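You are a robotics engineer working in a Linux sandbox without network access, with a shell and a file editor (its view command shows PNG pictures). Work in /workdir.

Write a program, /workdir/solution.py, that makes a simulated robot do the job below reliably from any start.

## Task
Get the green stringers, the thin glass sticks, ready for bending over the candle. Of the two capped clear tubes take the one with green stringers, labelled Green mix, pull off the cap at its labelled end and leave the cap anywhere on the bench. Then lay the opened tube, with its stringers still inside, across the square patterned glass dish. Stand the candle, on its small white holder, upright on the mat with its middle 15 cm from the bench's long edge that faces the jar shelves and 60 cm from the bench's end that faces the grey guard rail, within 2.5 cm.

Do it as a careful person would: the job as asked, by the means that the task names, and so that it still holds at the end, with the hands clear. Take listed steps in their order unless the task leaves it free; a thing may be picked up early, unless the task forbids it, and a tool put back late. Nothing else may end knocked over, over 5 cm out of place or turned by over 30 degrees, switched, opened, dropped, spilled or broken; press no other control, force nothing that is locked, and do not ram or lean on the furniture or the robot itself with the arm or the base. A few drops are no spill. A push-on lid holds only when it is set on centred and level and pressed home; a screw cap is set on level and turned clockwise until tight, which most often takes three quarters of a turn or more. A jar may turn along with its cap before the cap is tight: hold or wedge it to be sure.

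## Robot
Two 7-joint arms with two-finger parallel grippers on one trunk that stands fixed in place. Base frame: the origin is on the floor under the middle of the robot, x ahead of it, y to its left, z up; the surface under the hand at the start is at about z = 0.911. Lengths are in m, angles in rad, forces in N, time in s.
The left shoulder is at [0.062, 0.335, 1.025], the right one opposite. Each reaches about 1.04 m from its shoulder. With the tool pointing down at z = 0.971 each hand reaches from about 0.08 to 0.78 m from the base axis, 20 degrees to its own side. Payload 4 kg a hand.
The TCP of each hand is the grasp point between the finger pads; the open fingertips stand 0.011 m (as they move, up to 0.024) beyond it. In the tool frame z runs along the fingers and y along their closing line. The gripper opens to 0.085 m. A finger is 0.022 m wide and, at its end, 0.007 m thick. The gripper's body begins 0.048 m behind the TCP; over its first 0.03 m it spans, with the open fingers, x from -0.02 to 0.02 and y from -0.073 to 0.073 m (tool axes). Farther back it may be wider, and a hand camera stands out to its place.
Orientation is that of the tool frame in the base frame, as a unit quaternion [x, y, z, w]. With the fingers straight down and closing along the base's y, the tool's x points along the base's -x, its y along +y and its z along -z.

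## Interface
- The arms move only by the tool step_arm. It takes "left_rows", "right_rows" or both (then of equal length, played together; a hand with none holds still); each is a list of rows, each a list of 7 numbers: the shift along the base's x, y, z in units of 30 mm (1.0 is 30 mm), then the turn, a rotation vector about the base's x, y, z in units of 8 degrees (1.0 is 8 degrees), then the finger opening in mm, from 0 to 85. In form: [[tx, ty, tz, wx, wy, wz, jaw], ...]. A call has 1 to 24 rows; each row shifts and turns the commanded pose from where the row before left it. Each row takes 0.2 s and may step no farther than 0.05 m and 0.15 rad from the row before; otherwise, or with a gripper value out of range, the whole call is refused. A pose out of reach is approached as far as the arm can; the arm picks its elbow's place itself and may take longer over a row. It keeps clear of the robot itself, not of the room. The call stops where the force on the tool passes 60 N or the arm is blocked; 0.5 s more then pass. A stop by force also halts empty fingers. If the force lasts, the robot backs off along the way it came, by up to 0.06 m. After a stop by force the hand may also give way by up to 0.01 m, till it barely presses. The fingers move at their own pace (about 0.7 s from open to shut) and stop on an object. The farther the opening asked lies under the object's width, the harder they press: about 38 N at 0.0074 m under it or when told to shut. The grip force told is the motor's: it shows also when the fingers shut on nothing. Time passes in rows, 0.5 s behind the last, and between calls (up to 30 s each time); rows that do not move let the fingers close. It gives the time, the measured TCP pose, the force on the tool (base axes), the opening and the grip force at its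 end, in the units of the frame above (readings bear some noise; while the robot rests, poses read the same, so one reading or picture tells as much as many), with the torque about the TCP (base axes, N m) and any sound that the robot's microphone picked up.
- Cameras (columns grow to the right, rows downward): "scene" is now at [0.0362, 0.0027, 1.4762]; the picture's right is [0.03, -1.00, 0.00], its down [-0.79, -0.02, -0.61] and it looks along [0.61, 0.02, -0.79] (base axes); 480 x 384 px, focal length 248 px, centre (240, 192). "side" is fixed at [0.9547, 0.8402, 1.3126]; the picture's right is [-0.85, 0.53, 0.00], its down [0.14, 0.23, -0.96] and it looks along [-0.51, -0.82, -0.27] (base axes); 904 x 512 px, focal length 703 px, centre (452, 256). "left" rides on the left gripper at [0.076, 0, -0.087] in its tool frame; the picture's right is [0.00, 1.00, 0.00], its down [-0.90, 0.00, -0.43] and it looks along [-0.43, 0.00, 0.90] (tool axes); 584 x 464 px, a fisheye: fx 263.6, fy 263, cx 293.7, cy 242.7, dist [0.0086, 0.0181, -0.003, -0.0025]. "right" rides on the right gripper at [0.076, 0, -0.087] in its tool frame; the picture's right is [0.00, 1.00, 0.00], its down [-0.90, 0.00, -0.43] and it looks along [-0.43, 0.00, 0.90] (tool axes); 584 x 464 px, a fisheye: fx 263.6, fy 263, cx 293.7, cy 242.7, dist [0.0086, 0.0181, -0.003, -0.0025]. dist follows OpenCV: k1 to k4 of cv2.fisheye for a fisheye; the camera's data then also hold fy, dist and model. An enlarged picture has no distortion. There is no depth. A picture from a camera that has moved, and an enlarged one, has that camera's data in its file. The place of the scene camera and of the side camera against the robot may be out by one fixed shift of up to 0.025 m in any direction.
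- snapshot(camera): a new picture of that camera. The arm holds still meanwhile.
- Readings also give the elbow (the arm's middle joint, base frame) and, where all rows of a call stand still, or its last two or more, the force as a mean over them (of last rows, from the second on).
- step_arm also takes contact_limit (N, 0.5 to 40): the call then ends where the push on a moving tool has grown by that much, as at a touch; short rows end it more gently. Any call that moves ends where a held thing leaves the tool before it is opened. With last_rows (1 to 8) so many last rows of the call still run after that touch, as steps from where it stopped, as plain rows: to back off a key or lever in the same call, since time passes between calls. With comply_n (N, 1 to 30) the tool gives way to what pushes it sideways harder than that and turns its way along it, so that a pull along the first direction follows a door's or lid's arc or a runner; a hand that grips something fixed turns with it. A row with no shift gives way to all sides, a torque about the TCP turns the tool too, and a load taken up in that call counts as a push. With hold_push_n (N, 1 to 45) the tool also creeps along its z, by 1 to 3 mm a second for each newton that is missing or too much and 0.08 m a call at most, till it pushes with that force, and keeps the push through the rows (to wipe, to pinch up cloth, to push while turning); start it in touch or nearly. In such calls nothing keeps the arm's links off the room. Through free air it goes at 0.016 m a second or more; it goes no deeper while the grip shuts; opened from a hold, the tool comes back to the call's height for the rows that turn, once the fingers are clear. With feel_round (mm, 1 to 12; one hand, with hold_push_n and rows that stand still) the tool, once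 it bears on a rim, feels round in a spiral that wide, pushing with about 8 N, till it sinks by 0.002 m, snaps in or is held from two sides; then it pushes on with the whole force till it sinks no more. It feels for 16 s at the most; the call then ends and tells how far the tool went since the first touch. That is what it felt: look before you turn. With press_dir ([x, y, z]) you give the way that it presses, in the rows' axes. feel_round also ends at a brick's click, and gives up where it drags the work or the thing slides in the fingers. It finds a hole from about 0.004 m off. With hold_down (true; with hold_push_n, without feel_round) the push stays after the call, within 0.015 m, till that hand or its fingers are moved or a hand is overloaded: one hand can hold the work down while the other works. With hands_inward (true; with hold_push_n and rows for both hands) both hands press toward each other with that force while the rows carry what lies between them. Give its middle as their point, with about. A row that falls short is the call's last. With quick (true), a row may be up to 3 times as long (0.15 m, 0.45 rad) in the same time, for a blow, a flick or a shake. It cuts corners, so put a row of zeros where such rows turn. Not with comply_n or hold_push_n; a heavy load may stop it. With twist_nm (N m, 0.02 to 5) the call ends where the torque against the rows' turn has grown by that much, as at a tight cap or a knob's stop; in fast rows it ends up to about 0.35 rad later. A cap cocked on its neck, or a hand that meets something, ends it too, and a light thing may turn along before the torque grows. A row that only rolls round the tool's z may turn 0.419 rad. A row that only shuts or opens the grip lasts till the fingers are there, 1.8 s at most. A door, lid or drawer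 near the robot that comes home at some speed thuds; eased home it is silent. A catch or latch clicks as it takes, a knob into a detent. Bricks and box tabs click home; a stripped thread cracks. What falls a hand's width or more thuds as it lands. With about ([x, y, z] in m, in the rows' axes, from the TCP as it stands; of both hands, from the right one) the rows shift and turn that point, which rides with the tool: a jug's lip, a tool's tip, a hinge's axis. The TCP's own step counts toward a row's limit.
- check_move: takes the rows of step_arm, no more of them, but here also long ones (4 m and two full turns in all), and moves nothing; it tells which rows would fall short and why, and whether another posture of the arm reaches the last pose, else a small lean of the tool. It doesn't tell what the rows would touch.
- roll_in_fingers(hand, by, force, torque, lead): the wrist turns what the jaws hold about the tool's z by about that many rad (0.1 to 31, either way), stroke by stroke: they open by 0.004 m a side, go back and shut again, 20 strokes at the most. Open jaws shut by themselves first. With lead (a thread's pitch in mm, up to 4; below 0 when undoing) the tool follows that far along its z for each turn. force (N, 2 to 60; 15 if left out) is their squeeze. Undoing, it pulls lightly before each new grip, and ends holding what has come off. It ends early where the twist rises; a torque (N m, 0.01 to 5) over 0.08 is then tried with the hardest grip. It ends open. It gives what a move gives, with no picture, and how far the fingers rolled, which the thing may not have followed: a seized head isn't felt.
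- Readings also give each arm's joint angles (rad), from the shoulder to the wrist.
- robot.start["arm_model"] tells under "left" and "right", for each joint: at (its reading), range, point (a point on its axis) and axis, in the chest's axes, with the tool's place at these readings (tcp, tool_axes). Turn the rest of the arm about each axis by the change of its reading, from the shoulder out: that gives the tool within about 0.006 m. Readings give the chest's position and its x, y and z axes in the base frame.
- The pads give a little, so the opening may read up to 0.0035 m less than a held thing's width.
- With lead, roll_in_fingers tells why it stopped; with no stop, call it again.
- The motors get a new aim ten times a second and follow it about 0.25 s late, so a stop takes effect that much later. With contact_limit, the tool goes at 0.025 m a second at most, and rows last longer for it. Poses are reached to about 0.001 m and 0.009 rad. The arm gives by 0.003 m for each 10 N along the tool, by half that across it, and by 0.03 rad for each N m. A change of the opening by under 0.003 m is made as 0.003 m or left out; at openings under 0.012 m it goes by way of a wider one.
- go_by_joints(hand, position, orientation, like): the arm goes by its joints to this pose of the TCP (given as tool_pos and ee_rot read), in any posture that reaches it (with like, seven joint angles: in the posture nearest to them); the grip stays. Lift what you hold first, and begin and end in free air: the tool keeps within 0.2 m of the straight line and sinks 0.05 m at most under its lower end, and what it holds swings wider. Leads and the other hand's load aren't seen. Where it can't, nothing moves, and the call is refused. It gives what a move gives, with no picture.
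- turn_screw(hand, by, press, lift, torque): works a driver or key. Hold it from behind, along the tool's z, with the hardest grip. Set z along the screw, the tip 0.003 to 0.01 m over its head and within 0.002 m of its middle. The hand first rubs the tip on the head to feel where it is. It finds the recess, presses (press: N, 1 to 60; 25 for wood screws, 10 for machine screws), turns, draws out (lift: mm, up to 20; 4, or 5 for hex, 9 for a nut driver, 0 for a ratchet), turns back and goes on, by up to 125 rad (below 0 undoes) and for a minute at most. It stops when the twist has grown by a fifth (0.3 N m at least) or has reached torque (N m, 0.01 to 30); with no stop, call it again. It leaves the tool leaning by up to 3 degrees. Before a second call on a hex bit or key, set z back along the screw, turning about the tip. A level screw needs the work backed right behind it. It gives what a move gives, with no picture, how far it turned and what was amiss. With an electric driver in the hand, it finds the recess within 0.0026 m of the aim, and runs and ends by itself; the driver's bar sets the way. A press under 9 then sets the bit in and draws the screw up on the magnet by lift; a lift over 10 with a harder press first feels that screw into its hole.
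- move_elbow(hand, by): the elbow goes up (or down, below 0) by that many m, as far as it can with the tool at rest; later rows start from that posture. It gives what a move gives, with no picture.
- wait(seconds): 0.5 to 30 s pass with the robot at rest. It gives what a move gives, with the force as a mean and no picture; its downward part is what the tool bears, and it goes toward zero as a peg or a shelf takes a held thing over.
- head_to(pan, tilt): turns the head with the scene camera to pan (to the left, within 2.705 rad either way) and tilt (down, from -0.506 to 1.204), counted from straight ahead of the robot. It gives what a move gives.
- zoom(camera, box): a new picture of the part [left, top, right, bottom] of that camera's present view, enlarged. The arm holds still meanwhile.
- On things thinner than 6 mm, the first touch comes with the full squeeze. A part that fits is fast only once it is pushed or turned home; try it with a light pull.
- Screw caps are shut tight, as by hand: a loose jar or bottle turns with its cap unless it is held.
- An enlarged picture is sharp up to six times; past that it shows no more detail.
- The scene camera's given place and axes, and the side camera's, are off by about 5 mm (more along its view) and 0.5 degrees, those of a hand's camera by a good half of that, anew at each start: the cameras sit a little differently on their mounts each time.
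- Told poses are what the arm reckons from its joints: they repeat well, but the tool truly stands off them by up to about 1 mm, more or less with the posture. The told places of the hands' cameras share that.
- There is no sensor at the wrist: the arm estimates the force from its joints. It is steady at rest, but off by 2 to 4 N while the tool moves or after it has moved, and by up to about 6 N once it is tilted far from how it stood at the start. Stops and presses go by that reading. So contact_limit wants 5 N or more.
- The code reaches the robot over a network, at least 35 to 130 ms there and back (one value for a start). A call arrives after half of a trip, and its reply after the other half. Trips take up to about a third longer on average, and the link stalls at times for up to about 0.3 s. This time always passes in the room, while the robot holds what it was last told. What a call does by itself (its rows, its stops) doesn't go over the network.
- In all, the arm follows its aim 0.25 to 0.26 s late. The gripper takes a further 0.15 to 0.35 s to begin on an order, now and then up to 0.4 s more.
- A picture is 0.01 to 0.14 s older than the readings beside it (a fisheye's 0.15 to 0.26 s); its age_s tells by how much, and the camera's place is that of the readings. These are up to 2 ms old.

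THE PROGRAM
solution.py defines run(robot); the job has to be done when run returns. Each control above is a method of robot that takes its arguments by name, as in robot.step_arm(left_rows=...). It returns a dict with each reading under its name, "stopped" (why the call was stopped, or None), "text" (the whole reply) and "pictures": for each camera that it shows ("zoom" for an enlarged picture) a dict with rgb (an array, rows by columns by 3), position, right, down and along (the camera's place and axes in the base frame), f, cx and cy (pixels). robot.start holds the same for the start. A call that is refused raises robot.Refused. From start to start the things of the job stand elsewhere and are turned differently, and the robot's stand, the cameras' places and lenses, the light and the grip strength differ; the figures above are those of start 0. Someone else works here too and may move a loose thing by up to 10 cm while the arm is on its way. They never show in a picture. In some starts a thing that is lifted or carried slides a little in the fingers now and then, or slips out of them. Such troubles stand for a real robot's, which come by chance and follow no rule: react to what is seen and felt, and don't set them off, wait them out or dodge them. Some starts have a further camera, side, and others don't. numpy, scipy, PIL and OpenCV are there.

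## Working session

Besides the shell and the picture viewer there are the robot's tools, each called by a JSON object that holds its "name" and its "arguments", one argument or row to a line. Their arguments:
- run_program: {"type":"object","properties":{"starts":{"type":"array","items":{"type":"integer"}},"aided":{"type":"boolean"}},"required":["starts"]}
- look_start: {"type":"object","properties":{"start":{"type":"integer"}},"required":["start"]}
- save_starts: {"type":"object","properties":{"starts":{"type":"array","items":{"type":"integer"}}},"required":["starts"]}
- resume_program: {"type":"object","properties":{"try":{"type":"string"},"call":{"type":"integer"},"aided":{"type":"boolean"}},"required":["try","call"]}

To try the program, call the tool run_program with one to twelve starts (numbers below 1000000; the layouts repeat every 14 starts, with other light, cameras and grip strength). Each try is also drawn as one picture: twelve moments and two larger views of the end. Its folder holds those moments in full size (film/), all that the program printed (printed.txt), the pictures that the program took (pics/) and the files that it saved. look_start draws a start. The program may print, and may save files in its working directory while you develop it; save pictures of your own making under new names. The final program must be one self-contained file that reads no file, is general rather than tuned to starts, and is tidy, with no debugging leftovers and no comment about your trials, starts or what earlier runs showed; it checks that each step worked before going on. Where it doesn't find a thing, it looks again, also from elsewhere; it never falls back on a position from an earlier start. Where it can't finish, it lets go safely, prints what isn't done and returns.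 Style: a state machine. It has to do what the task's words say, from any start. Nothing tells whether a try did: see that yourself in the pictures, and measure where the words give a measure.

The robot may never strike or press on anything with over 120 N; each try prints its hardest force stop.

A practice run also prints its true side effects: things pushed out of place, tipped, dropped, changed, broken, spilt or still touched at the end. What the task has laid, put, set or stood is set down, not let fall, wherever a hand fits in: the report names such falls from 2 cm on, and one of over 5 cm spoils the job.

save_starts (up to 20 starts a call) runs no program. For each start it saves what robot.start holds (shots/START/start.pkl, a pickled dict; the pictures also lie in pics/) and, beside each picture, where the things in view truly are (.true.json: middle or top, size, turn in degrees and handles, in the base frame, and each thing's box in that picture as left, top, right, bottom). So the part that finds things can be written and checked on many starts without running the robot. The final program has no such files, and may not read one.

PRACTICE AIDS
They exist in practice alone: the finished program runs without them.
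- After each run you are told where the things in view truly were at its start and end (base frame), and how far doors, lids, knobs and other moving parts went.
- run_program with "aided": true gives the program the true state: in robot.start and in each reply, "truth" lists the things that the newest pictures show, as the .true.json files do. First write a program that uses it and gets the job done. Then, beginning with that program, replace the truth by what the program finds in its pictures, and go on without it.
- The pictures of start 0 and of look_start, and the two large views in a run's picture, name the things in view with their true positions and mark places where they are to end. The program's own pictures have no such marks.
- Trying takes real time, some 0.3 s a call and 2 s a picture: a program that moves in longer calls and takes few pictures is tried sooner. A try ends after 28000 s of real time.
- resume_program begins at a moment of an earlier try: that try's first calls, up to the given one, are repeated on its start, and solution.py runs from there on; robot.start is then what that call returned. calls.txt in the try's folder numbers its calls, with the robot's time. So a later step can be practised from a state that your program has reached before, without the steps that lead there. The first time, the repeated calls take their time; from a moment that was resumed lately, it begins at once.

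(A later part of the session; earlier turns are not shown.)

{"name": "run_program", "arguments": {
  "starts": [3010,3011,3012,3013,3014,3015,3016]
}}

```text
start 3010: the program ran to its end; ended at 194 s after 129 calls; force stops 0; side effects: none; picture: runs/026_start3010/film.png
truly, at the start (base frame, m): stringer tube middle [0.508, -0.226, 0.921], turned 69.0 degrees; fused glass dish middle [0.447, 0.27, 0.923], turned -1.0 degrees; kiln post middle [0.524, 0.05, 0.92], turned 87.0 degrees; mesh mat top [0.55, 0.01, 0.911], turned 90.0 degrees; stringer tube middle [0.518, -0.258, 0.921], turned 70.0 degrees; stringer bundle middle [0.506, -0.225, 0.92], turned 69.0 degrees; stringer bundle middle [0.516, -0.257, 0.92], turned 70.0 degrees; candle middle [0.524, 0.052, 0.968], turned 90.0 degrees; tweezers middle [0.457, -0.064, 0.912], turned -6.0 degrees; tweezers arm middle [0.469, -0.065, 0.916], turned to -0.0 degrees (shut 0.0, open 4.0); thick glass stringer middle [0.627, -0.232, 0.915], turned 154.0 degrees; stringer section middle [0.662, -0.249, 0.915], turned to 0.0 degrees (shut 0.0, open 135.0); stringer section middle [0.676, -0.258, 0.914], turned to 0.0 degrees (shut 0.0, open 135.0); tube cap middle [0.671, -0.372, 0.916], turned 90.0 degrees; stringer section middle [0.697, -0.266, 0.915], turned to 0.0 degrees (shut 0.0, open 135.0); stringer section middle [0.711, -0.275, 0.914], turned to 0.0 degrees (shut 0.0, open 135.0)
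truly, at the end (base frame, m): stringer tube middle [0.448, 0.269, 0.934], turned 90.0 degrees; fused glass dish middle [0.447, 0.27, 0.923], turned -1.0 degrees; kiln post middle [0.423, 0.027, 0.92], turned 101.0 degrees; mesh mat top [0.55, 0.01, 0.911], turned 90.0 degrees; tube cap middle [0.548, -0.429, 0.915], turned -66.0 degrees; tube cap middle [0.671, -0.372, 0.916], turned 90.0 degrees; stringer bundle middle [0.447, 0.269, 0.933], turned 90.0 degrees; tube cap middle [0.724, -0.335, 0.921], turned 70.0 degrees; stringer bundle middle [0.516, -0.257, 0.92], turned 70.0 degrees; stringer tube middle [0.518, -0.258, 0.921], turned 70.0 degrees; stringer tube middle [0.708, -0.269, 0.919], turned -116.0 degrees; stringer section middle [0.676, -0.258, 0.914], turned to 0.0 degrees (shut 0.0, open 135.0); stringer section middle [0.711, -0.275, 0.914], turned to 0.0 degrees (shut 0.0, open 135.0); stringer section middle [0.697, -0.266, 0.915], turned to 0.0 degrees (shut 0.0, open 135.0); stringer section middle [0.662, -0.249, 0.915], turned to 0.0 degrees (shut 0.0, open 135.0); stringer section middle [0.732, -0.282, 0.915], turned to 0.0 degrees (shut 0.0, open 135.0)
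truly, parts that move: tweezers arm turns from 0 (shut) to 4 (open) degrees: -0 at the start, -0 to -0 on the way, -0 at the end; stringer section turns from 0 (shut) to 135 (open) degrees: 0 at the start, 0 to 0 on the way, 0 at the end; stringer section turns from 0 (shut) to 135 (open) degrees: 0 at the start, 0 to 0 on the way, 0 at the end; stringer section turns from 0 (shut) to 135 (open) degrees: 0 at the start, 0 to 0 on the way, 0 at the end; stringer section turns from 0 (shut) to 135 (open) degrees: 0 at the start, 0 to 0 on the way, 0 at the end; stringer section turns from 0 (shut) to 135 (open) degrees: 0 at the start, 0 to 0 on the way, 0 at the end; stringer section turns from 0 (shut) to 135 (open) degrees: 0 at the start, 0 to 0 on the way, 0 at the end; stringer section turns from 0 (shut) to 135 (open) degrees: -0 at the start, -0 to -0 on the way, -0 at the end
The job is done.

start 3011: the program ran to its end; ended at 190 s after 129 calls; force stops 0; side effects: none; picture: runs/026_start3011/film.png
truly, at the start (base frame, m): stringer tube middle [0.508, -0.226, 0.921], turned 69.0 degrees; fused glass dish middle [0.477, 0.306, 0.923], turned -79.0 degrees; kiln post middle [0.524, 0.05, 0.92], turned 87.0 degrees; mesh mat top [0.55, 0.01, 0.911], turned 90.0 degrees; candle middle [0.524, 0.052, 0.968], turned 90.0 degrees; stringer section middle [0.434, -0.137, 0.914], turned to -0.0 degrees (shut 0.0, open 135.0); tweezers middle [0.457, -0.064, 0.912], turned -6.0 degrees; tweezers arm middle [0.469, -0.065, 0.916], turned to -0.0 degrees (shut 0.0, open 4.0); stringer bundle middle [0.506, -0.226, 0.92], turned 69.0 degrees; stringer tube middle [0.517, -0.258, 0.921], turned 70.0 degrees; stringer bundle middle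 [0.516, -0.258, 0.92], turned 70.0 degrees; glass tile middle [0.671, 0.151, 0.915], turned 110.0 degrees; glass tile middle [0.7, 0.168, 0.915], turned 125.0 degrees
truly, at the end (base frame, m): stringer tube middle [0.478, 0.307, 0.934], turned 101.0 degrees; fused glass dish middle [0.477, 0.306, 0.923], turned -79.0 degrees; kiln post middle [0.426, 0.017, 0.92], turned 102.0 degrees; mesh mat top [0.55, 0.01, 0.911], turned 90.0 degrees; tube cap middle [0.546, -0.425, 0.915], turned -65.0 degrees; stringer bundle middle [0.477, 0.306, 0.933], turned 101.0 degrees; tube cap middle [0.671, -0.373, 0.916], turned 90.0 degrees; tube cap middle [0.724, -0.335, 0.921], turned 70.0 degrees; stringer bundle middle [0.516, -0.258, 0.92], turned 70.0 degrees; stringer tube middle [0.517, -0.258, 0.921], turned 70.0 degrees; stringer tube middle [0.708, -0.27, 0.919], turned -116.0 degrees; stringer section middle [0.746, -0.292, 0.915], turned to 0.0 degrees (shut 0.0, open 135.0); stringer section middle [0.75, -0.289, 0.915], turned to 0.0 degrees (shut 0.0, open 135.0); stringer section middle [0.767, -0.3, 0.915], turned to 0.0 degrees (shut 0.0, open 135.0); stringer section middle [0.782, -0.309, 0.915], turned to 0.0 degrees (shut 0.0, open 135.0); stringer section middle [0.772, -0.297, 0.915], turned to 0.0 degrees (shut 0.0, open 135.0)
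truly, parts that move: stringer section turns from 0 (shut) to 135 (open) degrees: -0 at the start, -0 to -0 on the way, 0 at the end; tweezers arm turns from 0 (shut) to 4 (open) degrees: -0 at the start, -0 to -0 on the way, -0 at the end; stringer section turns from 0 (shut) to 135 (open) degrees: 0 at the start, 0 to 0 on the way, 0 at the end; stringer section turns from 0 (shut) to 135 (open) degrees: 0 at the start, 0 to 0 on the way, 0 at the end; stringer section turns from 0 (shut) to 135 (open) degrees: -0 at the start, -0 to -0 on the way, -0 at the end; stringer section turns from 0 (shut) to 135 (open) degrees: -0 at the start, -0 to -0 on the way, -0 at the end; stringer section turns from 0 (shut) to 135 (open) degrees: -0 at the start, -0 to -0 on the way, -0 at the end; stringer section turns from 0 (shut) to 135 (open) degrees: -0 at the start, -0 to -0 on the way, -0 at the end
The job is done.

start 3012: the program ran to its end; ended at 199 s after 129 calls; force stops 0; side effects: none; picture: runs/026_start3012/film.png
truly, at the start (base frame, m): stringer tube middle [0.458, -0.276, 0.921], turned 69.0 degrees; fused glass dish middle [0.424, 0.181, 0.923], turned -167.0 degrees; kiln post middle [0.474, 0.0, 0.92], turned 87.0 degrees; mesh mat top [0.5, -0.04, 0.911], turned 90.0 degrees; candle middle [0.474, 0.002, 0.968], turned 90.0 degrees; stringer tube middle [0.468, -0.308, 0.921], turned 70.0 degrees; stringer bundle middle [0.466, -0.308, 0.92], turned 70.0 degrees; stringer section middle [0.362, 0.094, 0.912], turned to 0.0 degrees (shut 0.0, open 135.0); stringer section middle [0.394, 0.089, 0.912], turned to -0.0 degrees (shut 0.0, open 135.0); stringer section middle [0.33, 0.099, 0.912], turned to 0.0 degrees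 (shut 0.0, open 135.0); stringer bundle middle [0.456, -0.275, 0.92], turned 69.0 degrees; stringer section middle [0.426, 0.084, 0.912], turned to -0.0 degrees (shut 0.0, open 135.0); stringer section middle [0.436, -0.214, 0.914], turned to 0.0 degrees (shut 0.0, open 135.0); stringer section middle [0.441, -0.211, 0.914], turned to 0.0 degrees (shut 0.0, open 135.0); stringer section middle [0.415, -0.207, 0.914], turned to -0.0 degrees (shut 0.0, open 135.0); stringer section middle [0.419, -0.203, 0.914], turned to -0.0 degrees (shut 0.0, open 135.0)
truly, at the end (base frame, m): stringer tube middle [0.423, 0.181, 0.934], turned 103.0 degrees; fused glass dish middle [0.424, 0.181, 0.923], turned -167.0 degrees; kiln post middle [0.371, -0.024, 0.92], turned 102.0 degrees; mesh mat top [0.5, -0.04, 0.911], turned 90.0 degrees; tube cap middle [0.621, -0.422, 0.916], turned 90.0 degrees; tube cap middle [0.485, -0.488, 0.915], turned -62.0 degrees; tube cap middle [0.674, -0.385, 0.921], turned 70.0 degrees; stringer tube middle [0.658, -0.319, 0.919], turned -116.0 degrees; stringer section middle [0.665, -0.322, 0.915], turned to 0.0 degrees (shut 0.0, open 135.0); stringer section middle [0.7, -0.339, 0.915], turned to 0.0 degrees (shut 0.0, open 135.0); stringer section middle [0.63, -0.305, 0.915], turned to 0.0 degrees (shut 0.0, open 135.0); stringer section middle [0.652, -0.313, 0.914], turned to 0.0 degrees (shut 0.0, open 135.0); stringer section middle [0.687, -0.33, 0.914], turned to 0.0 degrees (shut 0.0, open 135.0); thick glass stringer middle [0.617, -0.296, 0.914], turned 154.0 degrees; stringer section middle [0.722, -0.346, 0.915], turned to 0.0 degrees (shut 0.0, open 135.0); stringer section middle [0.735, -0.356, 0.915], turned to 0.0 degrees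 (shut 0.0, open 135.0)
truly, parts that move: stringer section turns from 0 (shut) to 135 (open) degrees: 0 at the start, 0 to 0 on the way, 0 at the end; stringer section turns from 0 (shut) to 135 (open) degrees: -0 at the start, -0 to -0 on the way, -0 at the end; stringer section turns from 0 (shut) to 135 (open) degrees: 0 at the start, 0 to 0 on the way, 0 at the end; stringer section turns from 0 (shut) to 135 (open) degrees: -0 at the start, -0 to -0 on the way, -0 at the end; stringer section turns from 0 (shut) to 135 (open) degrees: 0 at the start, 0 to 0 on the way, 0 at the end; stringer section turns from 0 (shut) to 135 (open) degrees: 0 at the start, 0 to 0 on the way, 0 at the end; stringer section turns from 0 (shut) to 135 (open) degrees: -0 at the start, -0 to -0 on the way, -0 at the end; stringer section turns from 0 (shut) to 135 (open) degrees: -0 at the start, -0 to -0 on the way, -0 at the end
The job is done.

start 3013: the program ran to its end; ended at 189 s after 129 calls; force stops 0; side effects: none; picture: runs/026_start3013/film.png
truly, at the start (base frame, m): stringer tube middle [0.458, -0.226, 0.921], turned 69.0 degrees; fused glass dish middle [0.372, 0.274, 0.923], turned -17.0 degrees; kiln post middle [0.474, 0.05, 0.92], turned 87.0 degrees; mesh mat top [0.5, 0.01, 0.911], turned 90.0 degrees; candle middle [0.474, 0.052, 0.968], turned 90.0 degrees; stringer section middle [0.459, 0.129, 0.912], turned to -0.0 degrees (shut 0.0, open 135.0); stringer section middle [0.491, 0.124, 0.912], turned to -0.0 degrees (shut 0.0, open 135.0); tweezers middle [0.407, -0.064, 0.912], turned -6.0 degrees; glass stringer middle [0.523, 0.119, 0.912], turned -9.0 degrees; stringer section middle [0.384, -0.137, 0.914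], turned to -0.0 degrees (shut 0.0, open 135.0); tweezers arm middle [0.419, -0.065, 0.916], turned to -0.0 degrees (shut 0.0, open 4.0); stringer section middle [0.415, -0.157, 0.914], turned to -0.0 degrees (shut 0.0, open 135.0); stringer section middle [0.325, -0.095, 0.912], turned to -0.0 degrees (shut 0.0, open 135.0); stringer section middle [0.332, -0.092, 0.912], turned to 0.0 degrees (shut 0.0, open 135.0); stringer bundle middle [0.456, -0.226, 0.92], turned 69.0 degrees; stringer tube middle [0.467, -0.258, 0.921], turned 70.0 degrees
truly, at the end (base frame, m): stringer tube middle [0.374, 0.274, 0.934], turned 73.0 degrees; fused glass dish middle [0.372, 0.274, 0.923], turned -17.0 degrees; kiln post middle [0.374, 0.023, 0.92], turned 102.0 degrees; mesh mat top [0.5, 0.01, 0.911], turned 90.0 degrees; tube cap middle [0.53, -0.428, 0.915], turned -61.0 degrees; tube cap middle [0.621, -0.373, 0.916], turned 90.0 degrees; tube cap middle [0.674, -0.335, 0.921], turned 70.0 degrees; stringer bundle middle [0.373, 0.274, 0.933], turned 73.0 degrees; stringer tube middle [0.658, -0.27, 0.919], turned -116.0 degrees; stringer section middle [0.757, -0.314, 0.915], turned to 0.0 degrees (shut 0.0, open 135.0); stringer bundle middle [0.466, -0.258, 0.92], turned 70.0 degrees; stringer tube middle [0.467, -0.258, 0.921], turned 70.0 degrees; glass tile middle [0.65, 0.168, 0.915], turned 125.0 degrees; glass tile middle [0.682, 0.187, 0.912], turned 145.0 degrees; glass tile middle [0.621, 0.151, 0.915], turned 110.0 degrees; stringer section middle [0.459, 0.129, 0.912], turned to -0.0 degrees (shut 0.0, open 135.0)
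truly, parts that move: stringer section turns from 0 (shut) to 135 (open) degrees: -0 at the start, -0 to -0 on the way, -0 at the end; stringer section turns from 0 (shut) to 135 (open) degrees: -0 at the start, -0 to -0 on the way, -0 at the end; stringer section turns from 0 (shut) to 135 (open) degrees: -0 at the start, -0 to -0 on the way, -0 at the end; tweezers arm turns from 0 (shut) to 4 (open) degrees: -0 at the start, -0 to -0 on the way, -0 at the end; stringer section turns from 0 (shut) to 135 (open) degrees: -0 at the start, -0 to -0 on the way, -0 at the end; stringer section turns from 0 (shut) to 135 (open) degrees: -0 at the start, -0 to -0 on the way, -0 at the end; stringer section turns from 0 (shut) to 135 (open) degrees: 0 at the start, 0 to 0 on the way, 0 at the end; stringer section turns from 0 (shut) to 135 (open) degrees: -0 at the start, -0 to -0 on the way, -0 at the end
The job is done.

start 3014: the program ran to its end; ended at 185 s after 129 calls; force stops 0; side effects: none; picture: runs/026_start3014/film.png
truly, at the start (base frame, m): stringer tube middle [0.508, -0.226, 0.921], turned 69.0 degrees; fused glass dish middle [0.423, 0.284, 0.923], turned -90.0 degrees; kiln post middle [0.524, 0.05, 0.92], turned 87.0 degrees; mesh mat top [0.55, 0.01, 0.911], turned 90.0 degrees; stringer section middle [0.38, 0.149, 0.912], turned to 0.0 degrees (shut 0.0, open 135.0); stringer section middle [0.434, -0.137, 0.914], turned to -0.0 degrees (shut 0.0, open 135.0); stringer section middle [0.412, 0.144, 0.912], turned to 0.0 degrees (shut 0.0, open 135.0); stringer bundle middle [0.506, -0.226, 0.92], turned 69.0 degrees; stringer tube middle [0.517, -0.258, 0.921], turned 70.0 degrees; stringer section middle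 [0.444, 0.139, 0.912], turned to -0.0 degrees (shut 0.0, open 135.0); stringer bundle middle [0.516, -0.258, 0.92], turned 70.0 degrees; stringer section middle [0.375, -0.095, 0.912], turned to -0.0 degrees (shut 0.0, open 135.0); stringer section middle [0.382, -0.092, 0.912], turned to 0.0 degrees (shut 0.0, open 135.0); candle middle [0.524, 0.052, 0.968], turned 90.0 degrees; stringer section middle [0.477, 0.134, 0.912], turned to -0.0 degrees (shut 0.0, open 135.0); tweezers arm middle [0.469, -0.065, 0.916], turned to -0.0 degrees (shut 0.0, open 4.0)
truly, at the end (base frame, m): stringer tube middle [0.426, 0.283, 0.934], turned 91.0 degrees; fused glass dish middle [0.423, 0.284, 0.923], turned -90.0 degrees; kiln post middle [0.426, 0.022, 0.92], turned 102.0 degrees; mesh mat top [0.55, 0.01, 0.911], turned 90.0 degrees; tube cap middle [0.546, -0.432, 0.915], turned -66.0 degrees; tube cap middle [0.671, -0.373, 0.916], turned 90.0 degrees; stringer bundle middle [0.424, 0.283, 0.933], turned 91.0 degrees; tube cap middle [0.724, -0.335, 0.921], turned 70.0 degrees; stringer bundle middle [0.516, -0.258, 0.92], turned 70.0 degrees; stringer tube middle [0.517, -0.258, 0.921], turned 70.0 degrees; stringer tube middle [0.708, -0.27, 0.919], turned -116.0 degrees; stringer section middle [0.444, 0.139, 0.912], turned to -0.0 degrees (shut 0.0, open 135.0); stringer section middle [0.477, 0.134, 0.912], turned to -0.0 degrees (shut 0.0, open 135.0); stringer section middle [0.509, 0.129, 0.912], turned to -0.0 degrees (shut 0.0, open 135.0); stringer section middle [0.38, 0.149, 0.912], turned to 0.0 degrees (shut 0.0, open 135.0); stringer section middle [0.541, 0.124, 0.912], turned to -0.0 degrees (shut 0.0, open 135.0)
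truly, parts that move: stringer section turns from 0 (shut) to 135 (open) degrees: 0 at the start, 0 to 0 on the way, 0 at the end; stringer section turns from 0 (shut) to 135 (open) degrees: -0 at the start, -0 to -0 on the way, -0 at the end; stringer section turns from 0 (shut) to 135 (open) degrees: 0 at the start, 0 to 0 on the way, 0 at the end; stringer section turns from 0 (shut) to 135 (open) degrees: -0 at the start, -0 to -0 on the way, -0 at the end; stringer section turns from 0 (shut) to 135 (open) degrees: -0 at the start, -0 to -0 on the way, -0 at the end; stringer section turns from 0 (shut) to 135 (open) degrees: 0 at the start, 0 to 0 on the way, 0 at the end; stringer section turns from 0 (shut) to 135 (open) degrees: -0 at the start, -0 to -0 on the way, -0 at the end; tweezers arm turns from 0 (shut) to 4 (open) degrees: -0 at the start, -0 to -0 on the way, -0 at the end
The job is done.

start 3015: the program ran to its end; ended at 187 s after 129 calls; force stops 0; side effects: none; picture: runs/026_start3015/film.png
truly, at the start (base frame, m): stringer tube middle [0.458, -0.226, 0.921], turned 69.0 degrees; fused glass dish middle [0.478, 0.27, 0.923], turned 1.0 degrees; kiln post middle [0.474, 0.05, 0.92], turned 87.0 degrees; mesh mat top [0.5, 0.01, 0.911], turned 90.0 degrees; candle middle [0.474, 0.052, 0.968], turned 90.0 degrees; stringer section middle [0.384, -0.137, 0.914], turned to -0.0 degrees (shut 0.0, open 135.0); stringer section middle [0.325, -0.095, 0.912], turned to -0.0 degrees (shut 0.0, open 135.0); stringer section middle [0.332, -0.092, 0.912], turned to 0.0 degrees (shut 0.0, open 135.0); stringer section middle [0.419, -0.154, 0.914], turned to -0.0 degrees (shut 0.0, open 135.0); tweezers middle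 [0.407, -0.064, 0.912], turned -6.0 degrees; tweezers arm middle [0.419, -0.065, 0.916], turned to -0.0 degrees (shut 0.0, open 4.0); stringer bundle middle [0.456, -0.226, 0.92], turned 69.0 degrees; stringer tube middle [0.467, -0.258, 0.921], turned 70.0 degrees; stringer bundle middle [0.466, -0.258, 0.92], turned 70.0 degrees; glass tile middle [0.621, 0.151, 0.915], turned 110.0 degrees; glass tile middle [0.65, 0.168, 0.915], turned 125.0 degrees
truly, at the end (base frame, m): stringer tube middle [0.479, 0.27, 0.934], turned 91.0 degrees; fused glass dish middle [0.478, 0.27, 0.923], turned 1.0 degrees; kiln post middle [0.373, 0.028, 0.92], turned 102.0 degrees; mesh mat top [0.5, 0.01, 0.911], turned 90.0 degrees; tube cap middle [0.533, -0.433, 0.915], turned -65.0 degrees; tube cap middle [0.621, -0.373, 0.916], turned 90.0 degrees; tube cap middle [0.674, -0.335, 0.921], turned 70.0 degrees; stringer bundle middle [0.479, 0.27, 0.933], turned 91.0 degrees; stringer tube middle [0.658, -0.27, 0.919], turned -116.0 degrees; stringer bundle middle [0.466, -0.258, 0.92], turned 70.0 degrees; stringer tube middle [0.467, -0.258, 0.921], turned 70.0 degrees; glass tile middle [0.65, 0.168, 0.915], turned 125.0 degrees; glass tile middle [0.682, 0.187, 0.912], turned 145.0 degrees; glass tile middle [0.621, 0.151, 0.915], turned 110.0 degrees; gas lighter middle [0.835, 0.38, 0.919], turned 90.0 degrees; lighter trigger middle [0.843, 0.355, 0.919], slid to -0.0 (shut 0.0, open 0.007)
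truly, parts that move: stringer section turns from 0 (shut) to 135 (open) degrees: -0 at the start, -0 to -0 on the way, -0 at the end; stringer section turns from 0 (shut) to 135 (open) degrees: -0 at the start, -0 to -0 on the way, -0 at the end; stringer section turns from 0 (shut) to 135 (open) degrees: 0 at the start, 0 to 0 on the way, 0 at the end; stringer section turns from 0 (shut) to 135 (open) degrees: -0 at the start, -0 to -0 on the way, -0 at the end; tweezers arm turns from 0 (shut) to 4 (open) degrees: -0 at the start, -0 to -0 on the way, -0 at the end; stringer section turns from 0 (shut) to 135 (open) degrees: -0 at the start, -0 to -0 on the way, -0 at the end; stringer section turns from 0 (shut) to 135 (open) degrees: -0 at the start, -0 to -0 on the way, -0 at the end; stringer section turns from 0 (shut) to 135 (open) degrees: -0 at the start, -0 to -0 on the way, -0 at the end
The job is done.

start 3016: the program ran to its end; ended at 190 s after 129 calls; force stops 0; side effects: none; picture: runs/026_start3016/film.png
truly, at the start (base frame, m): stringer tube middle [0.458, -0.226, 0.921], turned 69.0 degrees; fused glass dish middle [0.437, 0.309, 0.923], turned 1.0 degrees; kiln post middle [0.474, 0.05, 0.92], turned 87.0 degrees; mesh mat top [0.5, 0.01, 0.911], turned 90.0 degrees; candle middle [0.474, 0.052, 0.968], turned 90.0 degrees; stringer bundle middle [0.456, -0.226, 0.92], turned 69.0 degrees; stringer tube middle [0.467, -0.258, 0.921], turned 70.0 degrees; stringer section middle [0.362, 0.144, 0.912], turned to 0.0 degrees (shut 0.0, open 135.0); stringer section middle [0.33, 0.149, 0.912], turned to 0.0 degrees (shut 0.0, open 135.0); stringer bundle middle [0.466, -0.258, 0.92], turned 70.0 degrees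; stringer section middle [0.394, 0.139, 0.912], turned to -0.0 degrees (shut 0.0, open 135.0); stringer section middle [0.415, -0.157, 0.914], turned to -0.0 degrees (shut 0.0, open 135.0); stringer section middle [0.401, -0.147, 0.914], turned to 0.0 degrees (shut 0.0, open 135.0); stringer section middle [0.384, -0.137, 0.914], turned to -0.0 degrees (shut 0.0, open 135.0); tweezers arm middle [0.419, -0.065, 0.916], turned to -0.0 degrees (shut 0.0, open 4.0); stringer section middle [0.332, -0.092, 0.912], turned to 0.0 degrees (shut 0.0, open 135.0)
truly, at the end (base frame, m): stringer tube middle [0.437, 0.308, 0.934], turned 91.0 degrees; fused glass dish middle [0.437, 0.309, 0.923], turned 1.0 degrees; kiln post middle [0.37, 0.028, 0.92], turned 103.0 degrees; mesh mat top [0.5, 0.01, 0.911], turned 90.0 degrees; tube cap middle [0.536, -0.435, 0.915], turned -68.0 degrees; tube cap middle [0.621, -0.373, 0.916], turned 90.0 degrees; stringer bundle middle [0.437, 0.308, 0.933], turned 91.0 degrees; tube cap middle [0.674, -0.335, 0.921], turned 70.0 degrees; stringer tube middle [0.658, -0.27, 0.919], turned -116.0 degrees; stringer section middle [0.696, -0.292, 0.915], turned to 0.0 degrees (shut 0.0, open 135.0); stringer section middle [0.661, -0.276, 0.914], turned to 0.0 degrees (shut 0.0, open 135.0); stringer section middle [0.682, -0.283, 0.915], turned to 0.0 degrees (shut 0.0, open 135.0); stringer section middle [0.7, -0.289, 0.915], turned to 0.0 degrees (shut 0.0, open 135.0); stringer section middle [0.717, -0.3, 0.915], turned to 0.0 degrees (shut 0.0, open 135.0); stringer section middle [0.665, -0.272, 0.915], turned to 0.0 degrees (shut 0.0, open 135.0); stringer section middle [0.732, -0.309, 0.915], turned to 0.0 degrees (shut 0.0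, open 135.0)
truly, parts that move: stringer section turns from 0 (shut) to 135 (open) degrees: 0 at the start, 0 to 0 on the way, 0 at the end; stringer section turns from 0 (shut) to 135 (open) degrees: 0 at the start, 0 to 0 on the way, 0 at the end; stringer section turns from 0 (shut) to 135 (open) degrees: -0 at the start, -0 to -0 on the way, -0 at the end; stringer section turns from 0 (shut) to 135 (open) degrees: -0 at the start, -0 to -0 on the way, -0 at the end; stringer section turns from 0 (shut) to 135 (open) degrees: 0 at the start, 0 to 0 on the way, 0 at the end; stringer section turns from 0 (shut) to 135 (open) degrees: -0 at the start, -0 to -0 on the way, -0 at the end; tweezers arm turns from 0 (shut) to 4 (open) degrees: -0 at the start, -0 to -0 on the way, -0 at the end; stringer section turns from 0 (shut) to 135 (open) degrees: 0 at the start, 0 to 0 on the way, 0 at the end
The job is done.
```

{"name": "run_program", "arguments": {
  "starts": [3017,3018,3019,3020,3021,3022,3023]
}}

```text
start 3017: the program ran to its end; ended at 185 s after 128 calls; force stops 0; side effects: none; picture: runs/027_start3017/film.png
truly, at the start (base frame, m): stringer tube middle [0.458, -0.176, 0.921], turned 69.0 degrees; fused glass dish middle [0.443, 0.38, 0.923], turned 165.0 degrees; kiln post middle [0.474, 0.1, 0.92], turned 87.0 degrees; mesh mat top [0.5, 0.06, 0.911], turned 90.0 degrees; stringer bundle middle [0.456, -0.176, 0.92], turned 69.0 degrees; stringer tube middle [0.467, -0.208, 0.921], turned 70.0 degrees; stringer bundle middle [0.466, -0.208, 0.92], turned 70.0 degrees; tweezers middle [0.407, -0.014, 0.912], turned -6.0 degrees; tweezers arm middle [0.419, -0.015, 0.916], turned to -0.0 degrees (shut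 0.0, open 4.0); candle middle [0.474, 0.102, 0.968], turned 90.0 degrees; stringer section middle [0.546, -0.162, 0.914], turned to -0.0 degrees (shut 0.0, open 135.0); stringer section middle [0.576, -0.167, 0.912], turned to -0.0 degrees (shut 0.0, open 135.0); stringer section middle [0.581, -0.179, 0.914], turned to -0.0 degrees (shut 0.0, open 135.0); stringer section middle [0.587, -0.164, 0.912], turned to -0.0 degrees (shut 0.0, open 135.0); stringer section middle [0.611, -0.184, 0.912], turned to -0.0 degrees (shut 0.0, open 135.0); thick glass stringer middle [0.616, -0.196, 0.914], turned 154.0 degrees
truly, at the end (base frame, m): stringer tube middle [0.444, 0.378, 0.934], turned -15.0 degrees; fused glass dish middle [0.443, 0.38, 0.923], turned 165.0 degrees; kiln post middle [0.375, 0.077, 0.92], turned 102.0 degrees; mesh mat top [0.5, 0.06, 0.911], turned 90.0 degrees; stringer bundle middle [0.445, 0.379, 0.933], turned -15.0 degrees; tube cap middle [0.553, -0.387, 0.915], turned -65.0 degrees; tube cap middle [0.621, -0.323, 0.916], turned 90.0 degrees; tube cap middle [0.674, -0.285, 0.921], turned 70.0 degrees; stringer tube middle [0.658, -0.22, 0.919], turned -116.0 degrees; stringer section middle [0.7, -0.239, 0.915], turned to 0.0 degrees (shut 0.0, open 135.0); stringer section middle [0.735, -0.256, 0.915], turned to 0.0 degrees (shut 0.0, open 135.0); stringer section middle [0.752, -0.266, 0.915], turned to 0.0 degrees (shut 0.0, open 135.0); stringer section middle [0.665, -0.222, 0.915], turned to 0.0 degrees (shut 0.0, open 135.0); stringer section middle [0.722, -0.247, 0.915], turned to 0.0 degrees (shut 0.0, open 135.0); stringer section middle [0.687, -0.23, 0.914], turned to 0.0 degrees (shut 0.0, open 135.0); stringer section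 middle [0.767, -0.276, 0.915], turned to 0.0 degrees (shut 0.0, open 135.0)
truly, parts that move: tweezers arm turns from 0 (shut) to 4 (open) degrees: -0 at the start, -0 to -0 on the way, -0 at the end; stringer section turns from 0 (shut) to 135 (open) degrees: -0 at the start, -0 to -0 on the way, -0 at the end; stringer section turns from 0 (shut) to 135 (open) degrees: -0 at the start, -0 to -0 on the way, -0 at the end; stringer section turns from 0 (shut) to 135 (open) degrees: -0 at the start, -0 to -0 on the way, -0 at the end; stringer section turns from 0 (shut) to 135 (open) degrees: -0 at the start, -0 to -0 on the way, -0 at the end; stringer section turns from 0 (shut) to 135 (open) degrees: -0 at the start, -0 to -0 on the way, -0 at the end; stringer section turns from 0 (shut) to 135 (open) degrees: 0 at the start, 0 to 0 on the way, 0 at the end; stringer section turns from 0 (shut) to 135 (open) degrees: 0 at the start, 0 to 0 on the way, 0 at the end
The job is done.

start 3018: the program ran to its end; ended at 196 s after 129 calls; force stops 0; side effects: none; picture: runs/027_start3018/film.png
truly, at the start (base frame, m): stringer tube middle [0.508, -0.276, 0.921], turned 69.0 degrees; fused glass dish middle [0.499, 0.271, 0.923], turned 82.0 degrees; kiln post middle [0.524, 0.0, 0.92], turned 87.0 degrees; mesh mat top [0.55, -0.04, 0.911], turned 90.0 degrees; stringer section middle [0.382, -0.142, 0.912], turned to 0.0 degrees (shut 0.0, open 135.0); tweezers middle [0.457, -0.114, 0.912], turned -6.0 degrees; stringer bundle middle [0.506, -0.276, 0.92], turned 69.0 degrees; tweezers arm middle [0.469, -0.115, 0.916], turned to -0.0 degrees (shut 0.0, open 4.0); stringer tube middle [0.517, -0.308, 0.921], turned 70.0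 degrees; stringer bundle middle [0.516, -0.308, 0.92], turned 70.0 degrees; stringer section middle [0.38, 0.099, 0.912], turned to 0.0 degrees (shut 0.0, open 135.0); candle middle [0.524, 0.002, 0.968], turned 90.0 degrees; stringer tube middle [0.708, -0.32, 0.919], turned -116.0 degrees; tube cap middle [0.713, -0.357, 0.921], turned 69.0 degrees; tube cap middle [0.671, -0.423, 0.916], turned 90.0 degrees; ceramic slab middle [0.744, -0.134, 0.917], turned 87.0 degrees
truly, at the end (base frame, m): stringer tube middle [0.502, 0.269, 0.934], turned 82.0 degrees; fused glass dish middle [0.499, 0.271, 0.923], turned 82.0 degrees; kiln post middle [0.421, -0.023, 0.92], turned 102.0 degrees; mesh mat top [0.55, -0.04, 0.911], turned 90.0 degrees; tube cap middle [0.551, -0.474, 0.915], turned -64.0 degrees; tube cap middle [0.671, -0.423, 0.916], turned 90.0 degrees; tube cap middle [0.724, -0.385, 0.921], turned 70.0 degrees; stringer bundle middle [0.502, 0.269, 0.933], turned 82.0 degrees; stringer bundle middle [0.516, -0.308, 0.92], turned 70.0 degrees; stringer tube middle [0.517, -0.308, 0.921], turned 70.0 degrees; stringer tube middle [0.708, -0.32, 0.919], turned -116.0 degrees
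truly, parts that move: stringer section turns from 0 (shut) to 135 (open) degrees: 0 at the start, 0 to 0 on the way, 0 at the end; tweezers arm turns from 0 (shut) to 4 (open) degrees: -0 at the start, -0 to -0 on the way, -0 at the end; stringer section turns from 0 (shut) to 135 (open) degrees: 0 at the start, 0 to 0 on the way, 0 at the end; stringer section turns from 0 (shut) to 135 (open) degrees: 0 at the start, 0 to 0 on the way, 0 at the end; stringer section turns from 0 (shut) to 135 (open) degrees: -0 at the start, -0 to -0 on the way, -0 at the end; stringer section turns from 0 (shut) to 135 (open) degrees: 0 at the start, 0 to 0 on the way, 0 at the end; stringer section turns from 0 (shut) to 135 (open) degrees: -0 at the start, -0 to -0 on the way, -0 at the end; stringer section turns from 0 (shut) to 135 (open) degrees: 0 at the start, 0 to 0 on the way, 0 at the end
The job is done.

start 3019: the program ran to its end; ended at 184 s after 123 calls; force stops 0; side effects: none; picture: runs/027_start3019/film.png
truly, at the start (base frame, m): stringer tube middle [0.458, -0.276, 0.921], turned 69.0 degrees; fused glass dish middle [0.394, 0.222, 0.923], turned 141.0 degrees; kiln post middle [0.474, 0.0, 0.92], turned 87.0 degrees; mesh mat top [0.5, -0.04, 0.911], turned 90.0 degrees; stringer section middle [0.401, -0.197, 0.914], turned to 0.0 degrees (shut 0.0, open 135.0); stringer section middle [0.415, -0.207, 0.914], turned to -0.0 degrees (shut 0.0, open 135.0); stringer section middle [0.384, -0.187, 0.914], turned to -0.0 degrees (shut 0.0, open 135.0); stringer section middle [0.441, -0.211, 0.914], turned to 0.0 degrees (shut 0.0, open 135.0); stringer bundle middle [0.456, -0.276, 0.92], turned 69.0 degrees; stringer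 tube middle [0.467, -0.308, 0.921], turned 70.0 degrees; stringer section middle [0.368, -0.159, 0.912], turned to 0.0 degrees (shut 0.0, open 135.0); stringer bundle middle [0.466, -0.308, 0.92], turned 70.0 degrees; stringer section middle [0.478, -0.211, 0.912], turned to -0.0 degrees (shut 0.0, open 135.0); glass stringer middle [0.504, -0.232, 0.912], turned -26.0 degrees; tweezers arm middle [0.419, -0.115, 0.916], turned to -0.0 degrees (shut 0.0, open 4.0); stringer section middle [0.511, -0.245, 0.914], turned to -0.0 degrees (shut 0.0, open 135.0)
truly, at the end (base frame, m): stringer tube middle [0.394, 0.22, 0.934], turned -39.0 degrees; fused glass dish middle [0.394, 0.222, 0.923], turned 141.0 degrees; kiln post middle [0.376, -0.027, 0.92], turned 101.0 degrees; mesh mat top [0.5, -0.04, 0.911], turned 90.0 degrees; tube cap middle [0.621, -0.423, 0.916], turned 90.0 degrees; tube cap middle [0.493, -0.488, 0.915], turned -64.0 degrees; tube cap middle [0.674, -0.385, 0.921], turned 70.0 degrees; stringer tube middle [0.658, -0.32, 0.919], turned -116.0 degrees; stringer section middle [0.652, -0.313, 0.914], turned to 0.0 degrees (shut 0.0, open 135.0); stringer section middle [0.687, -0.33, 0.914], turned to 0.0 degrees (shut 0.0, open 135.0); thick glass stringer middle [0.616, -0.296, 0.914], turned 154.0 degrees; stringer section middle [0.722, -0.347, 0.915], turned to 0.0 degrees (shut 0.0, open 135.0); stringer section middle [0.735, -0.356, 0.915], turned to 0.0 degrees (shut 0.0, open 135.0); stringer section middle [0.683, -0.319, 0.912], turned to -0.0 degrees (shut 0.0, open 135.0); stringer section middle [0.647, -0.302, 0.912], turned to -0.0 degrees (shut 0.0, open 135.0); stringer bundle middle [0.466, -0.308, 0.92], turned 70.0 degrees
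truly, parts that move: stringer section turns from 0 (shut) to 135 (open) degrees: 0 at the start, 0 to 0 on the way, 0 at the end; stringer section turns from 0 (shut) to 135 (open) degrees: -0 at the start, -0 to -0 on the way, -0 at the end; stringer section turns from 0 (shut) to 135 (open) degrees: -0 at the start, -0 to -0 on the way, -0 at the end; stringer section turns from 0 (shut) to 135 (open) degrees: 0 at the start, 0 to 0 on the way, 0 at the end; stringer section turns from 0 (shut) to 135 (open) degrees: 0 at the start, 0 to 0 on the way, 0 at the end; stringer section turns from 0 (shut) to 135 (open) degrees: -0 at the start, -0 to -0 on the way, -0 at the end; tweezers arm turns from 0 (shut) to 4 (open) degrees: -0 at the start, -0 to -0 on the way, -0 at the end; stringer section turns from 0 (shut) to 135 (open) degrees: -0 at the start, -0 to -0 on the way, -0 at the end
The job is done.

start 3020: the program ran to its end; ended at 181 s after 123 calls; force stops 0; side effects: none; picture: runs/027_start3020/film.png
truly, at the start (base frame, m): stringer tube middle [0.508, -0.226, 0.921], turned 69.0 degrees; fused glass dish middle [0.422, 0.205, 0.923], turned 44.0 degrees; kiln post middle [0.524, 0.05, 0.92], turned 87.0 degrees; mesh mat top [0.55, 0.01, 0.911], turned 90.0 degrees; candle middle [0.524, 0.052, 0.968], turned 90.0 degrees; stringer tube middle [0.518, -0.258, 0.921], turned 70.0 degrees; stringer bundle middle [0.506, -0.225, 0.92], turned 69.0 degrees; stringer section middle [0.434, -0.137, 0.914], turned to -0.0 degrees (shut 0.0, open 135.0); stringer bundle middle [0.516, -0.257, 0.92], turned 70.0 degrees; stringer section middle [0.375, -0.095, 0.912], turned to -0.0 degrees (shut 0.0, open 135.0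); stringer section middle [0.382, -0.092, 0.912], turned to 0.0 degrees (shut 0.0, open 135.0); tweezers middle [0.457, -0.064, 0.912], turned -6.0 degrees; tweezers arm middle [0.469, -0.065, 0.916], turned to -0.0 degrees (shut 0.0, open 4.0); tube cap middle [0.671, -0.372, 0.916], turned 90.0 degrees; glass tile middle [0.671, 0.151, 0.915], turned 110.0 degrees; tube cap middle [0.713, -0.307, 0.921], turned 69.0 degrees
truly, at the end (base frame, m): stringer tube middle [0.421, 0.204, 0.934], turned -45.0 degrees; fused glass dish middle [0.422, 0.205, 0.923], turned 44.0 degrees; kiln post middle [0.425, 0.025, 0.92], turned 101.0 degrees; mesh mat top [0.55, 0.01, 0.911], turned 90.0 degrees; tube cap middle [0.545, -0.429, 0.915], turned -63.0 degrees; tube cap middle [0.671, -0.372, 0.916], turned 90.0 degrees; tube cap middle [0.724, -0.335, 0.921], turned 70.0 degrees; stringer bundle middle [0.516, -0.257, 0.92], turned 70.0 degrees; stringer tube middle [0.518, -0.258, 0.921], turned 70.0 degrees; stringer tube middle [0.708, -0.269, 0.919], turned -116.0 degrees; stringer bundle middle [0.423, 0.205, 0.933], turned -45.0 degrees
truly, parts that move: stringer section turns from 0 (shut) to 135 (open) degrees: -0 at the start, -0 to -0 on the way, -0 at the end; stringer section turns from 0 (shut) to 135 (open) degrees: -0 at the start, -0 to -0 on the way, -0 at the end; stringer section turns from 0 (shut) to 135 (open) degrees: 0 at the start, 0 to 0 on the way, 0 at the end; tweezers arm turns from 0 (shut) to 4 (open) degrees: -0 at the start, -0 to -0 on the way, -0 at the end; stringer section turns from 0 (shut) to 135 (open) degrees: -0 at the start, -0 to -0 on the way, -0 at the end; stringer section turns from 0 (shut) to 135 (open) degrees: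 -0 at the start, -0 to -0 on the way, -0 at the end; stringer section turns from 0 (shut) to 135 (open) degrees: -0 at the start, -0 to -0 on the way, -0 at the end; stringer section turns from 0 (shut) to 135 (open) degrees: 0 at the start, 0 to 0 on the way, 0 at the end
The job is done.

start 3021: the program ran to its end; ended at 206 s after 133 calls; force stops 0; side effects: none; picture: runs/027_start3021/film.png
truly, at the start (base frame, m): stringer tube middle [0.458, -0.226, 0.921], turned 69.0 degrees; fused glass dish middle [0.402, 0.252, 0.923], turned -63.0 degrees; kiln post middle [0.474, 0.05, 0.92], turned 87.0 degrees; mesh mat top [0.5, 0.01, 0.911], turned 90.0 degrees; candle middle [0.474, 0.052, 0.968], turned 90.0 degrees; stringer section middle [0.33, 0.149, 0.912], turned to 0.0 degrees (shut 0.0, open 135.0); stringer section middle [0.384, -0.137, 0.914], turned to -0.0 degrees (shut 0.0, open 135.0); stringer section middle [0.325, -0.095, 0.912], turned to -0.0 degrees (shut 0.0, open 135.0); stringer section middle [0.332, -0.092, 0.912], turned to 0.0 degrees (shut 0.0, open 135.0); stringer section middle [0.441, -0.161, 0.914], turned to 0.0 degrees (shut 0.0, open 135.0); tweezers middle [0.407, -0.064, 0.912], turned -6.0 degrees; tweezers arm middle [0.419, -0.065, 0.916], turned to -0.0 degrees (shut 0.0, open 4.0); stringer bundle middle [0.456, -0.226, 0.92], turned 69.0 degrees; glass stringer middle [0.523, 0.119, 0.912], turned -9.0 degrees; stringer tube middle [0.467, -0.258, 0.921], turned 70.0 degrees; stringer bundle middle [0.466, -0.258, 0.92], turned 70.0 degrees
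truly, at the end (base frame, m): stringer tube middle [0.403, 0.253, 0.934], turned 117.0 degrees; fused glass dish middle [0.402, 0.252, 0.923], turned -63.0 degrees; kiln post middle [0.372, 0.028, 0.92], turned 102.0 degrees; mesh mat top [0.5, 0.01, 0.911], turned 90.0 degrees; tube cap middle [0.532, -0.432, 0.915], turned -64.0 degrees; tube cap middle [0.621, -0.373, 0.916], turned 90.0 degrees; tube cap middle [0.674, -0.335, 0.921], turned 70.0 degrees; stringer bundle middle [0.403, 0.252, 0.933], turned 117.0 degrees; stringer tube middle [0.658, -0.27, 0.919], turned -116.0 degrees; stringer bundle middle [0.466, -0.258, 0.92], turned 70.0 degrees; stringer section middle [0.792, -0.33, 0.915], turned to 0.0 degrees (shut 0.0, open 135.0); stringer tube middle [0.467, -0.258, 0.921], turned 70.0 degrees; stringer section middle [0.836, -0.354, 0.914], turned to 0.0 degrees (shut 0.0, open 135.0); stringer section middle [0.511, -0.195, 0.914], turned to -0.0 degrees (shut 0.0, open 135.0); glass tile middle [0.65, 0.168, 0.915], turned 125.0 degrees; glass tile middle [0.682, 0.187, 0.912], turned 145.0 degrees
truly, parts that move: stringer section turns from 0 (shut) to 135 (open) degrees: 0 at the start, 0 to 0 on the way, 0 at the end; stringer section turns from 0 (shut) to 135 (open) degrees: -0 at the start, -0 to -0 on the way, -0 at the end; stringer section turns from 0 (shut) to 135 (open) degrees: -0 at the start, -0 to -0 on the way, -0 at the end; stringer section turns from 0 (shut) to 135 (open) degrees: 0 at the start, 0 to 0 on the way, 0 at the end; stringer section turns from 0 (shut) to 135 (open) degrees: 0 at the start, 0 to 0 on the way, 0 at the end; tweezers arm turns from 0 (shut) to 4 (open) degrees: -0 at the start, -0 to -0 on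 the way, -0 at the end; stringer section turns from 0 (shut) to 135 (open) degrees: -0 at the start, -0 to -0 on the way, -0 at the end; stringer section turns from 0 (shut) to 135 (open) degrees: -0 at the start, -0 to -0 on the way, -0 at the end
The job is done.

start 3022: the program ran to its end; ended at 179 s after 123 calls; force stops 0; side effects: none; picture: runs/027_start3022/film.png
truly, at the start (base frame, m): stringer tube middle [0.458, -0.276, 0.921], turned 69.0 degrees; fused glass dish middle [0.377, 0.258, 0.923], turned -49.0 degrees; kiln post middle [0.474, 0.0, 0.92], turned 87.0 degrees; mesh mat top [0.5, -0.04, 0.911], turned 90.0 degrees; candle middle [0.474, 0.002, 0.968], turned 90.0 degrees; stringer section middle [0.419, -0.204, 0.914], turned to -0.0 degrees (shut 0.0, open 135.0); stringer section middle [0.401, -0.197, 0.914], turned to 0.0 degrees (shut 0.0, open 135.0); stringer section middle [0.415, -0.207, 0.914], turned to -0.0 degrees (shut 0.0, open 135.0); stringer section middle [0.436, -0.214, 0.914], turned to 0.0 degrees (shut 0.0, open 135.0); stringer section middle [0.384, -0.187, 0.914], turned to -0.0 degrees (shut 0.0, open 135.0); stringer section middle [0.441, -0.211, 0.914], turned to 0.0 degrees (shut 0.0, open 135.0); stringer section middle [0.394, 0.089, 0.912], turned to -0.0 degrees (shut 0.0, open 135.0); stringer section middle [0.362, 0.094, 0.912], turned to 0.0 degrees (shut 0.0, open 135.0); stringer bundle middle [0.456, -0.276, 0.92], turned 69.0 degrees; stringer section middle [0.33, 0.099, 0.912], turned to 0.0 degrees (shut 0.0, open 135.0); stringer tube middle [0.467, -0.308, 0.921], turned 70.0 degrees
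truly, at the end (base frame, m): stringer tube middle [0.375, 0.258, 0.934], turned -49.0 degrees; fused glass dish middle [0.377, 0.258, 0.923], turned -49.0 degrees; kiln post middle [0.371, -0.022, 0.92], turned 102.0 degrees; mesh mat top [0.5, -0.04, 0.911], turned 90.0 degrees; tube cap middle [0.499, -0.485, 0.915], turned -65.0 degrees; tube cap middle [0.621, -0.423, 0.916], turned 90.0 degrees; tube cap middle [0.674, -0.385, 0.921], turned 70.0 degrees; stringer tube middle [0.658, -0.32, 0.919], turned -116.0 degrees; stringer section middle [0.682, -0.333, 0.915], turned to 0.0 degrees (shut 0.0, open 135.0); stringer section middle [0.696, -0.342, 0.915], turned to 0.0 degrees (shut 0.0, open 135.0); stringer section middle [0.717, -0.35, 0.915], turned to 0.0 degrees (shut 0.0, open 135.0); stringer section middle [0.732, -0.359, 0.915], turned to 0.0 degrees (shut 0.0, open 135.0); stringer section middle [0.722, -0.347, 0.915], turned to 0.0 degrees (shut 0.0, open 135.0); stringer section middle [0.735, -0.356, 0.915], turned to 0.0 degrees (shut 0.0, open 135.0); stringer section middle [0.752, -0.366, 0.915], turned to 0.0 degrees (shut 0.0, open 135.0); stringer bundle middle [0.466, -0.308, 0.92], turned 70.0 degrees
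truly, parts that move: stringer section turns from 0 (shut) to 135 (open) degrees: -0 at the start, -0 to -0 on the way, -0 at the end; stringer section turns from 0 (shut) to 135 (open) degrees: 0 at the start, 0 to 0 on the way, 0 at the end; stringer section turns from 0 (shut) to 135 (open) degrees: -0 at the start, -0 to -0 on the way, -0 at the end; stringer section turns from 0 (shut) to 135 (open) degrees: 0 at the start, 0 to 0 on the way, 0 at the end; stringer section turns from 0 (shut) to 135 (open) degrees: -0 at the start, -0 to -0 on the way, -0 at the end; stringer section turns from 0 (shut) to 135 (open) degrees: 0 at the start, 0 to 0 on the way, 0 at the end; stringer section turns from 0 (shut) to 135 (open) degrees: -0 at the start, -0 to -0 on the way, -0 at the end; stringer section turns from 0 (shut) to 135 (open) degrees: 0 at the start, 0 to 0 on the way, 0 at the end
The job is done.

start 3023: the program ran to its end; ended at 181 s after 123 calls; force stops 0; side effects: none; picture: runs/027_start3023/film.png
truly, at the start (base frame, m): stringer tube middle [0.458, -0.226, 0.921], turned 69.0 degrees; fused glass dish middle [0.36, 0.266, 0.923], turned 72.0 degrees; kiln post middle [0.474, 0.05, 0.92], turned 87.0 degrees; mesh mat top [0.5, 0.01, 0.911], turned 90.0 degrees; candle middle [0.474, 0.052, 0.968], turned 90.0 degrees; stringer section middle [0.441, -0.161, 0.914], turned to 0.0 degrees (shut 0.0, open 135.0); stringer bundle middle [0.456, -0.226, 0.92], turned 69.0 degrees; stringer tube middle [0.467, -0.258, 0.921], turned 70.0 degrees; tweezers middle [0.407, -0.064, 0.912], turned -6.0 degrees; tweezers arm middle [0.419, -0.065, 0.916], turned to -0.0 degrees (shut 0.0, open 4.0); stringer section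 middle [0.476, -0.178, 0.914], turned to 0.0 degrees (shut 0.0, open 135.0); stringer bundle middle [0.466, -0.258, 0.92], turned 70.0 degrees; stringer section middle [0.511, -0.195, 0.914], turned to -0.0 degrees (shut 0.0, open 135.0); stringer section middle [0.546, -0.212, 0.914], turned to -0.0 degrees (shut 0.0, open 135.0); stringer section middle [0.551, -0.196, 0.912], turned to -0.0 degrees (shut 0.0, open 135.0); thick glass stringer middle [0.559, -0.221, 0.915], turned 154.0 degrees
truly, at the end (base frame, m): stringer tube middle [0.361, 0.266, 0.934], turned -18.0 degrees; fused glass dish middle [0.36, 0.266, 0.923], turned 72.0 degrees; kiln post middle [0.374, 0.024, 0.92], turned 101.0 degrees; mesh mat top [0.5, 0.01, 0.911], turned 90.0 degrees; tube cap middle [0.53, -0.431, 0.915], turned -67.0 degrees; tube cap middle [0.621, -0.373, 0.916], turned 90.0 degrees; tube cap middle [0.674, -0.335, 0.921], turned 70.0 degrees; stringer tube middle [0.658, -0.27, 0.919], turned -116.0 degrees; stringer bundle middle [0.361, 0.266, 0.933], turned -18.0 degrees; stringer section middle [0.7, -0.289, 0.915], turned to 0.0 degrees (shut 0.0, open 135.0); stringer section middle [0.665, -0.272, 0.915], turned to 0.0 degrees (shut 0.0, open 135.0); stringer section middle [0.687, -0.28, 0.914], turned to 0.0 degrees (shut 0.0, open 135.0); stringer section middle [0.735, -0.306, 0.915], turned to 0.0 degrees (shut 0.0, open 135.0); stringer section middle [0.722, -0.297, 0.915], turned to 0.0 degrees (shut 0.0, open 135.0); stringer section middle [0.652, -0.263, 0.914], turned to 0.0 degrees (shut 0.0, open 135.0); stringer section middle [0.63, -0.255, 0.915], turned to 0.0 degrees (shut 0.0, open 135.0)
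truly, parts that move: stringer section turns from 0 (shut) to 135 (open) degrees: 0 at the start, 0 to 0 on the way, 0 at the end; tweezers arm turns from 0 (shut) to 4 (open) degrees: -0 at the start, -0 to -0 on the way, -0 at the end; stringer section turns from 0 (shut) to 135 (open) degrees: 0 at the start, 0 to 0 on the way, 0 at the end; stringer section turns from 0 (shut) to 135 (open) degrees: -0 at the start, -0 to -0 on the way, -0 at the end; stringer section turns from 0 (shut) to 135 (open) degrees: -0 at the start, -0 to -0 on the way, -0 at the end; stringer section turns from 0 (shut) to 135 (open) degrees: -0 at the start, -0 to -0 on the way, -0 at the end; stringer section turns from 0 (shut) to 135 (open) degrees: -0 at the start, -0 to -0 on the way, -0 at the end; stringer section turns from 0 (shut) to 135 (open) degrees: -0 at the start, -0 to -0 on the way, -0 at the end
The job is done.
```

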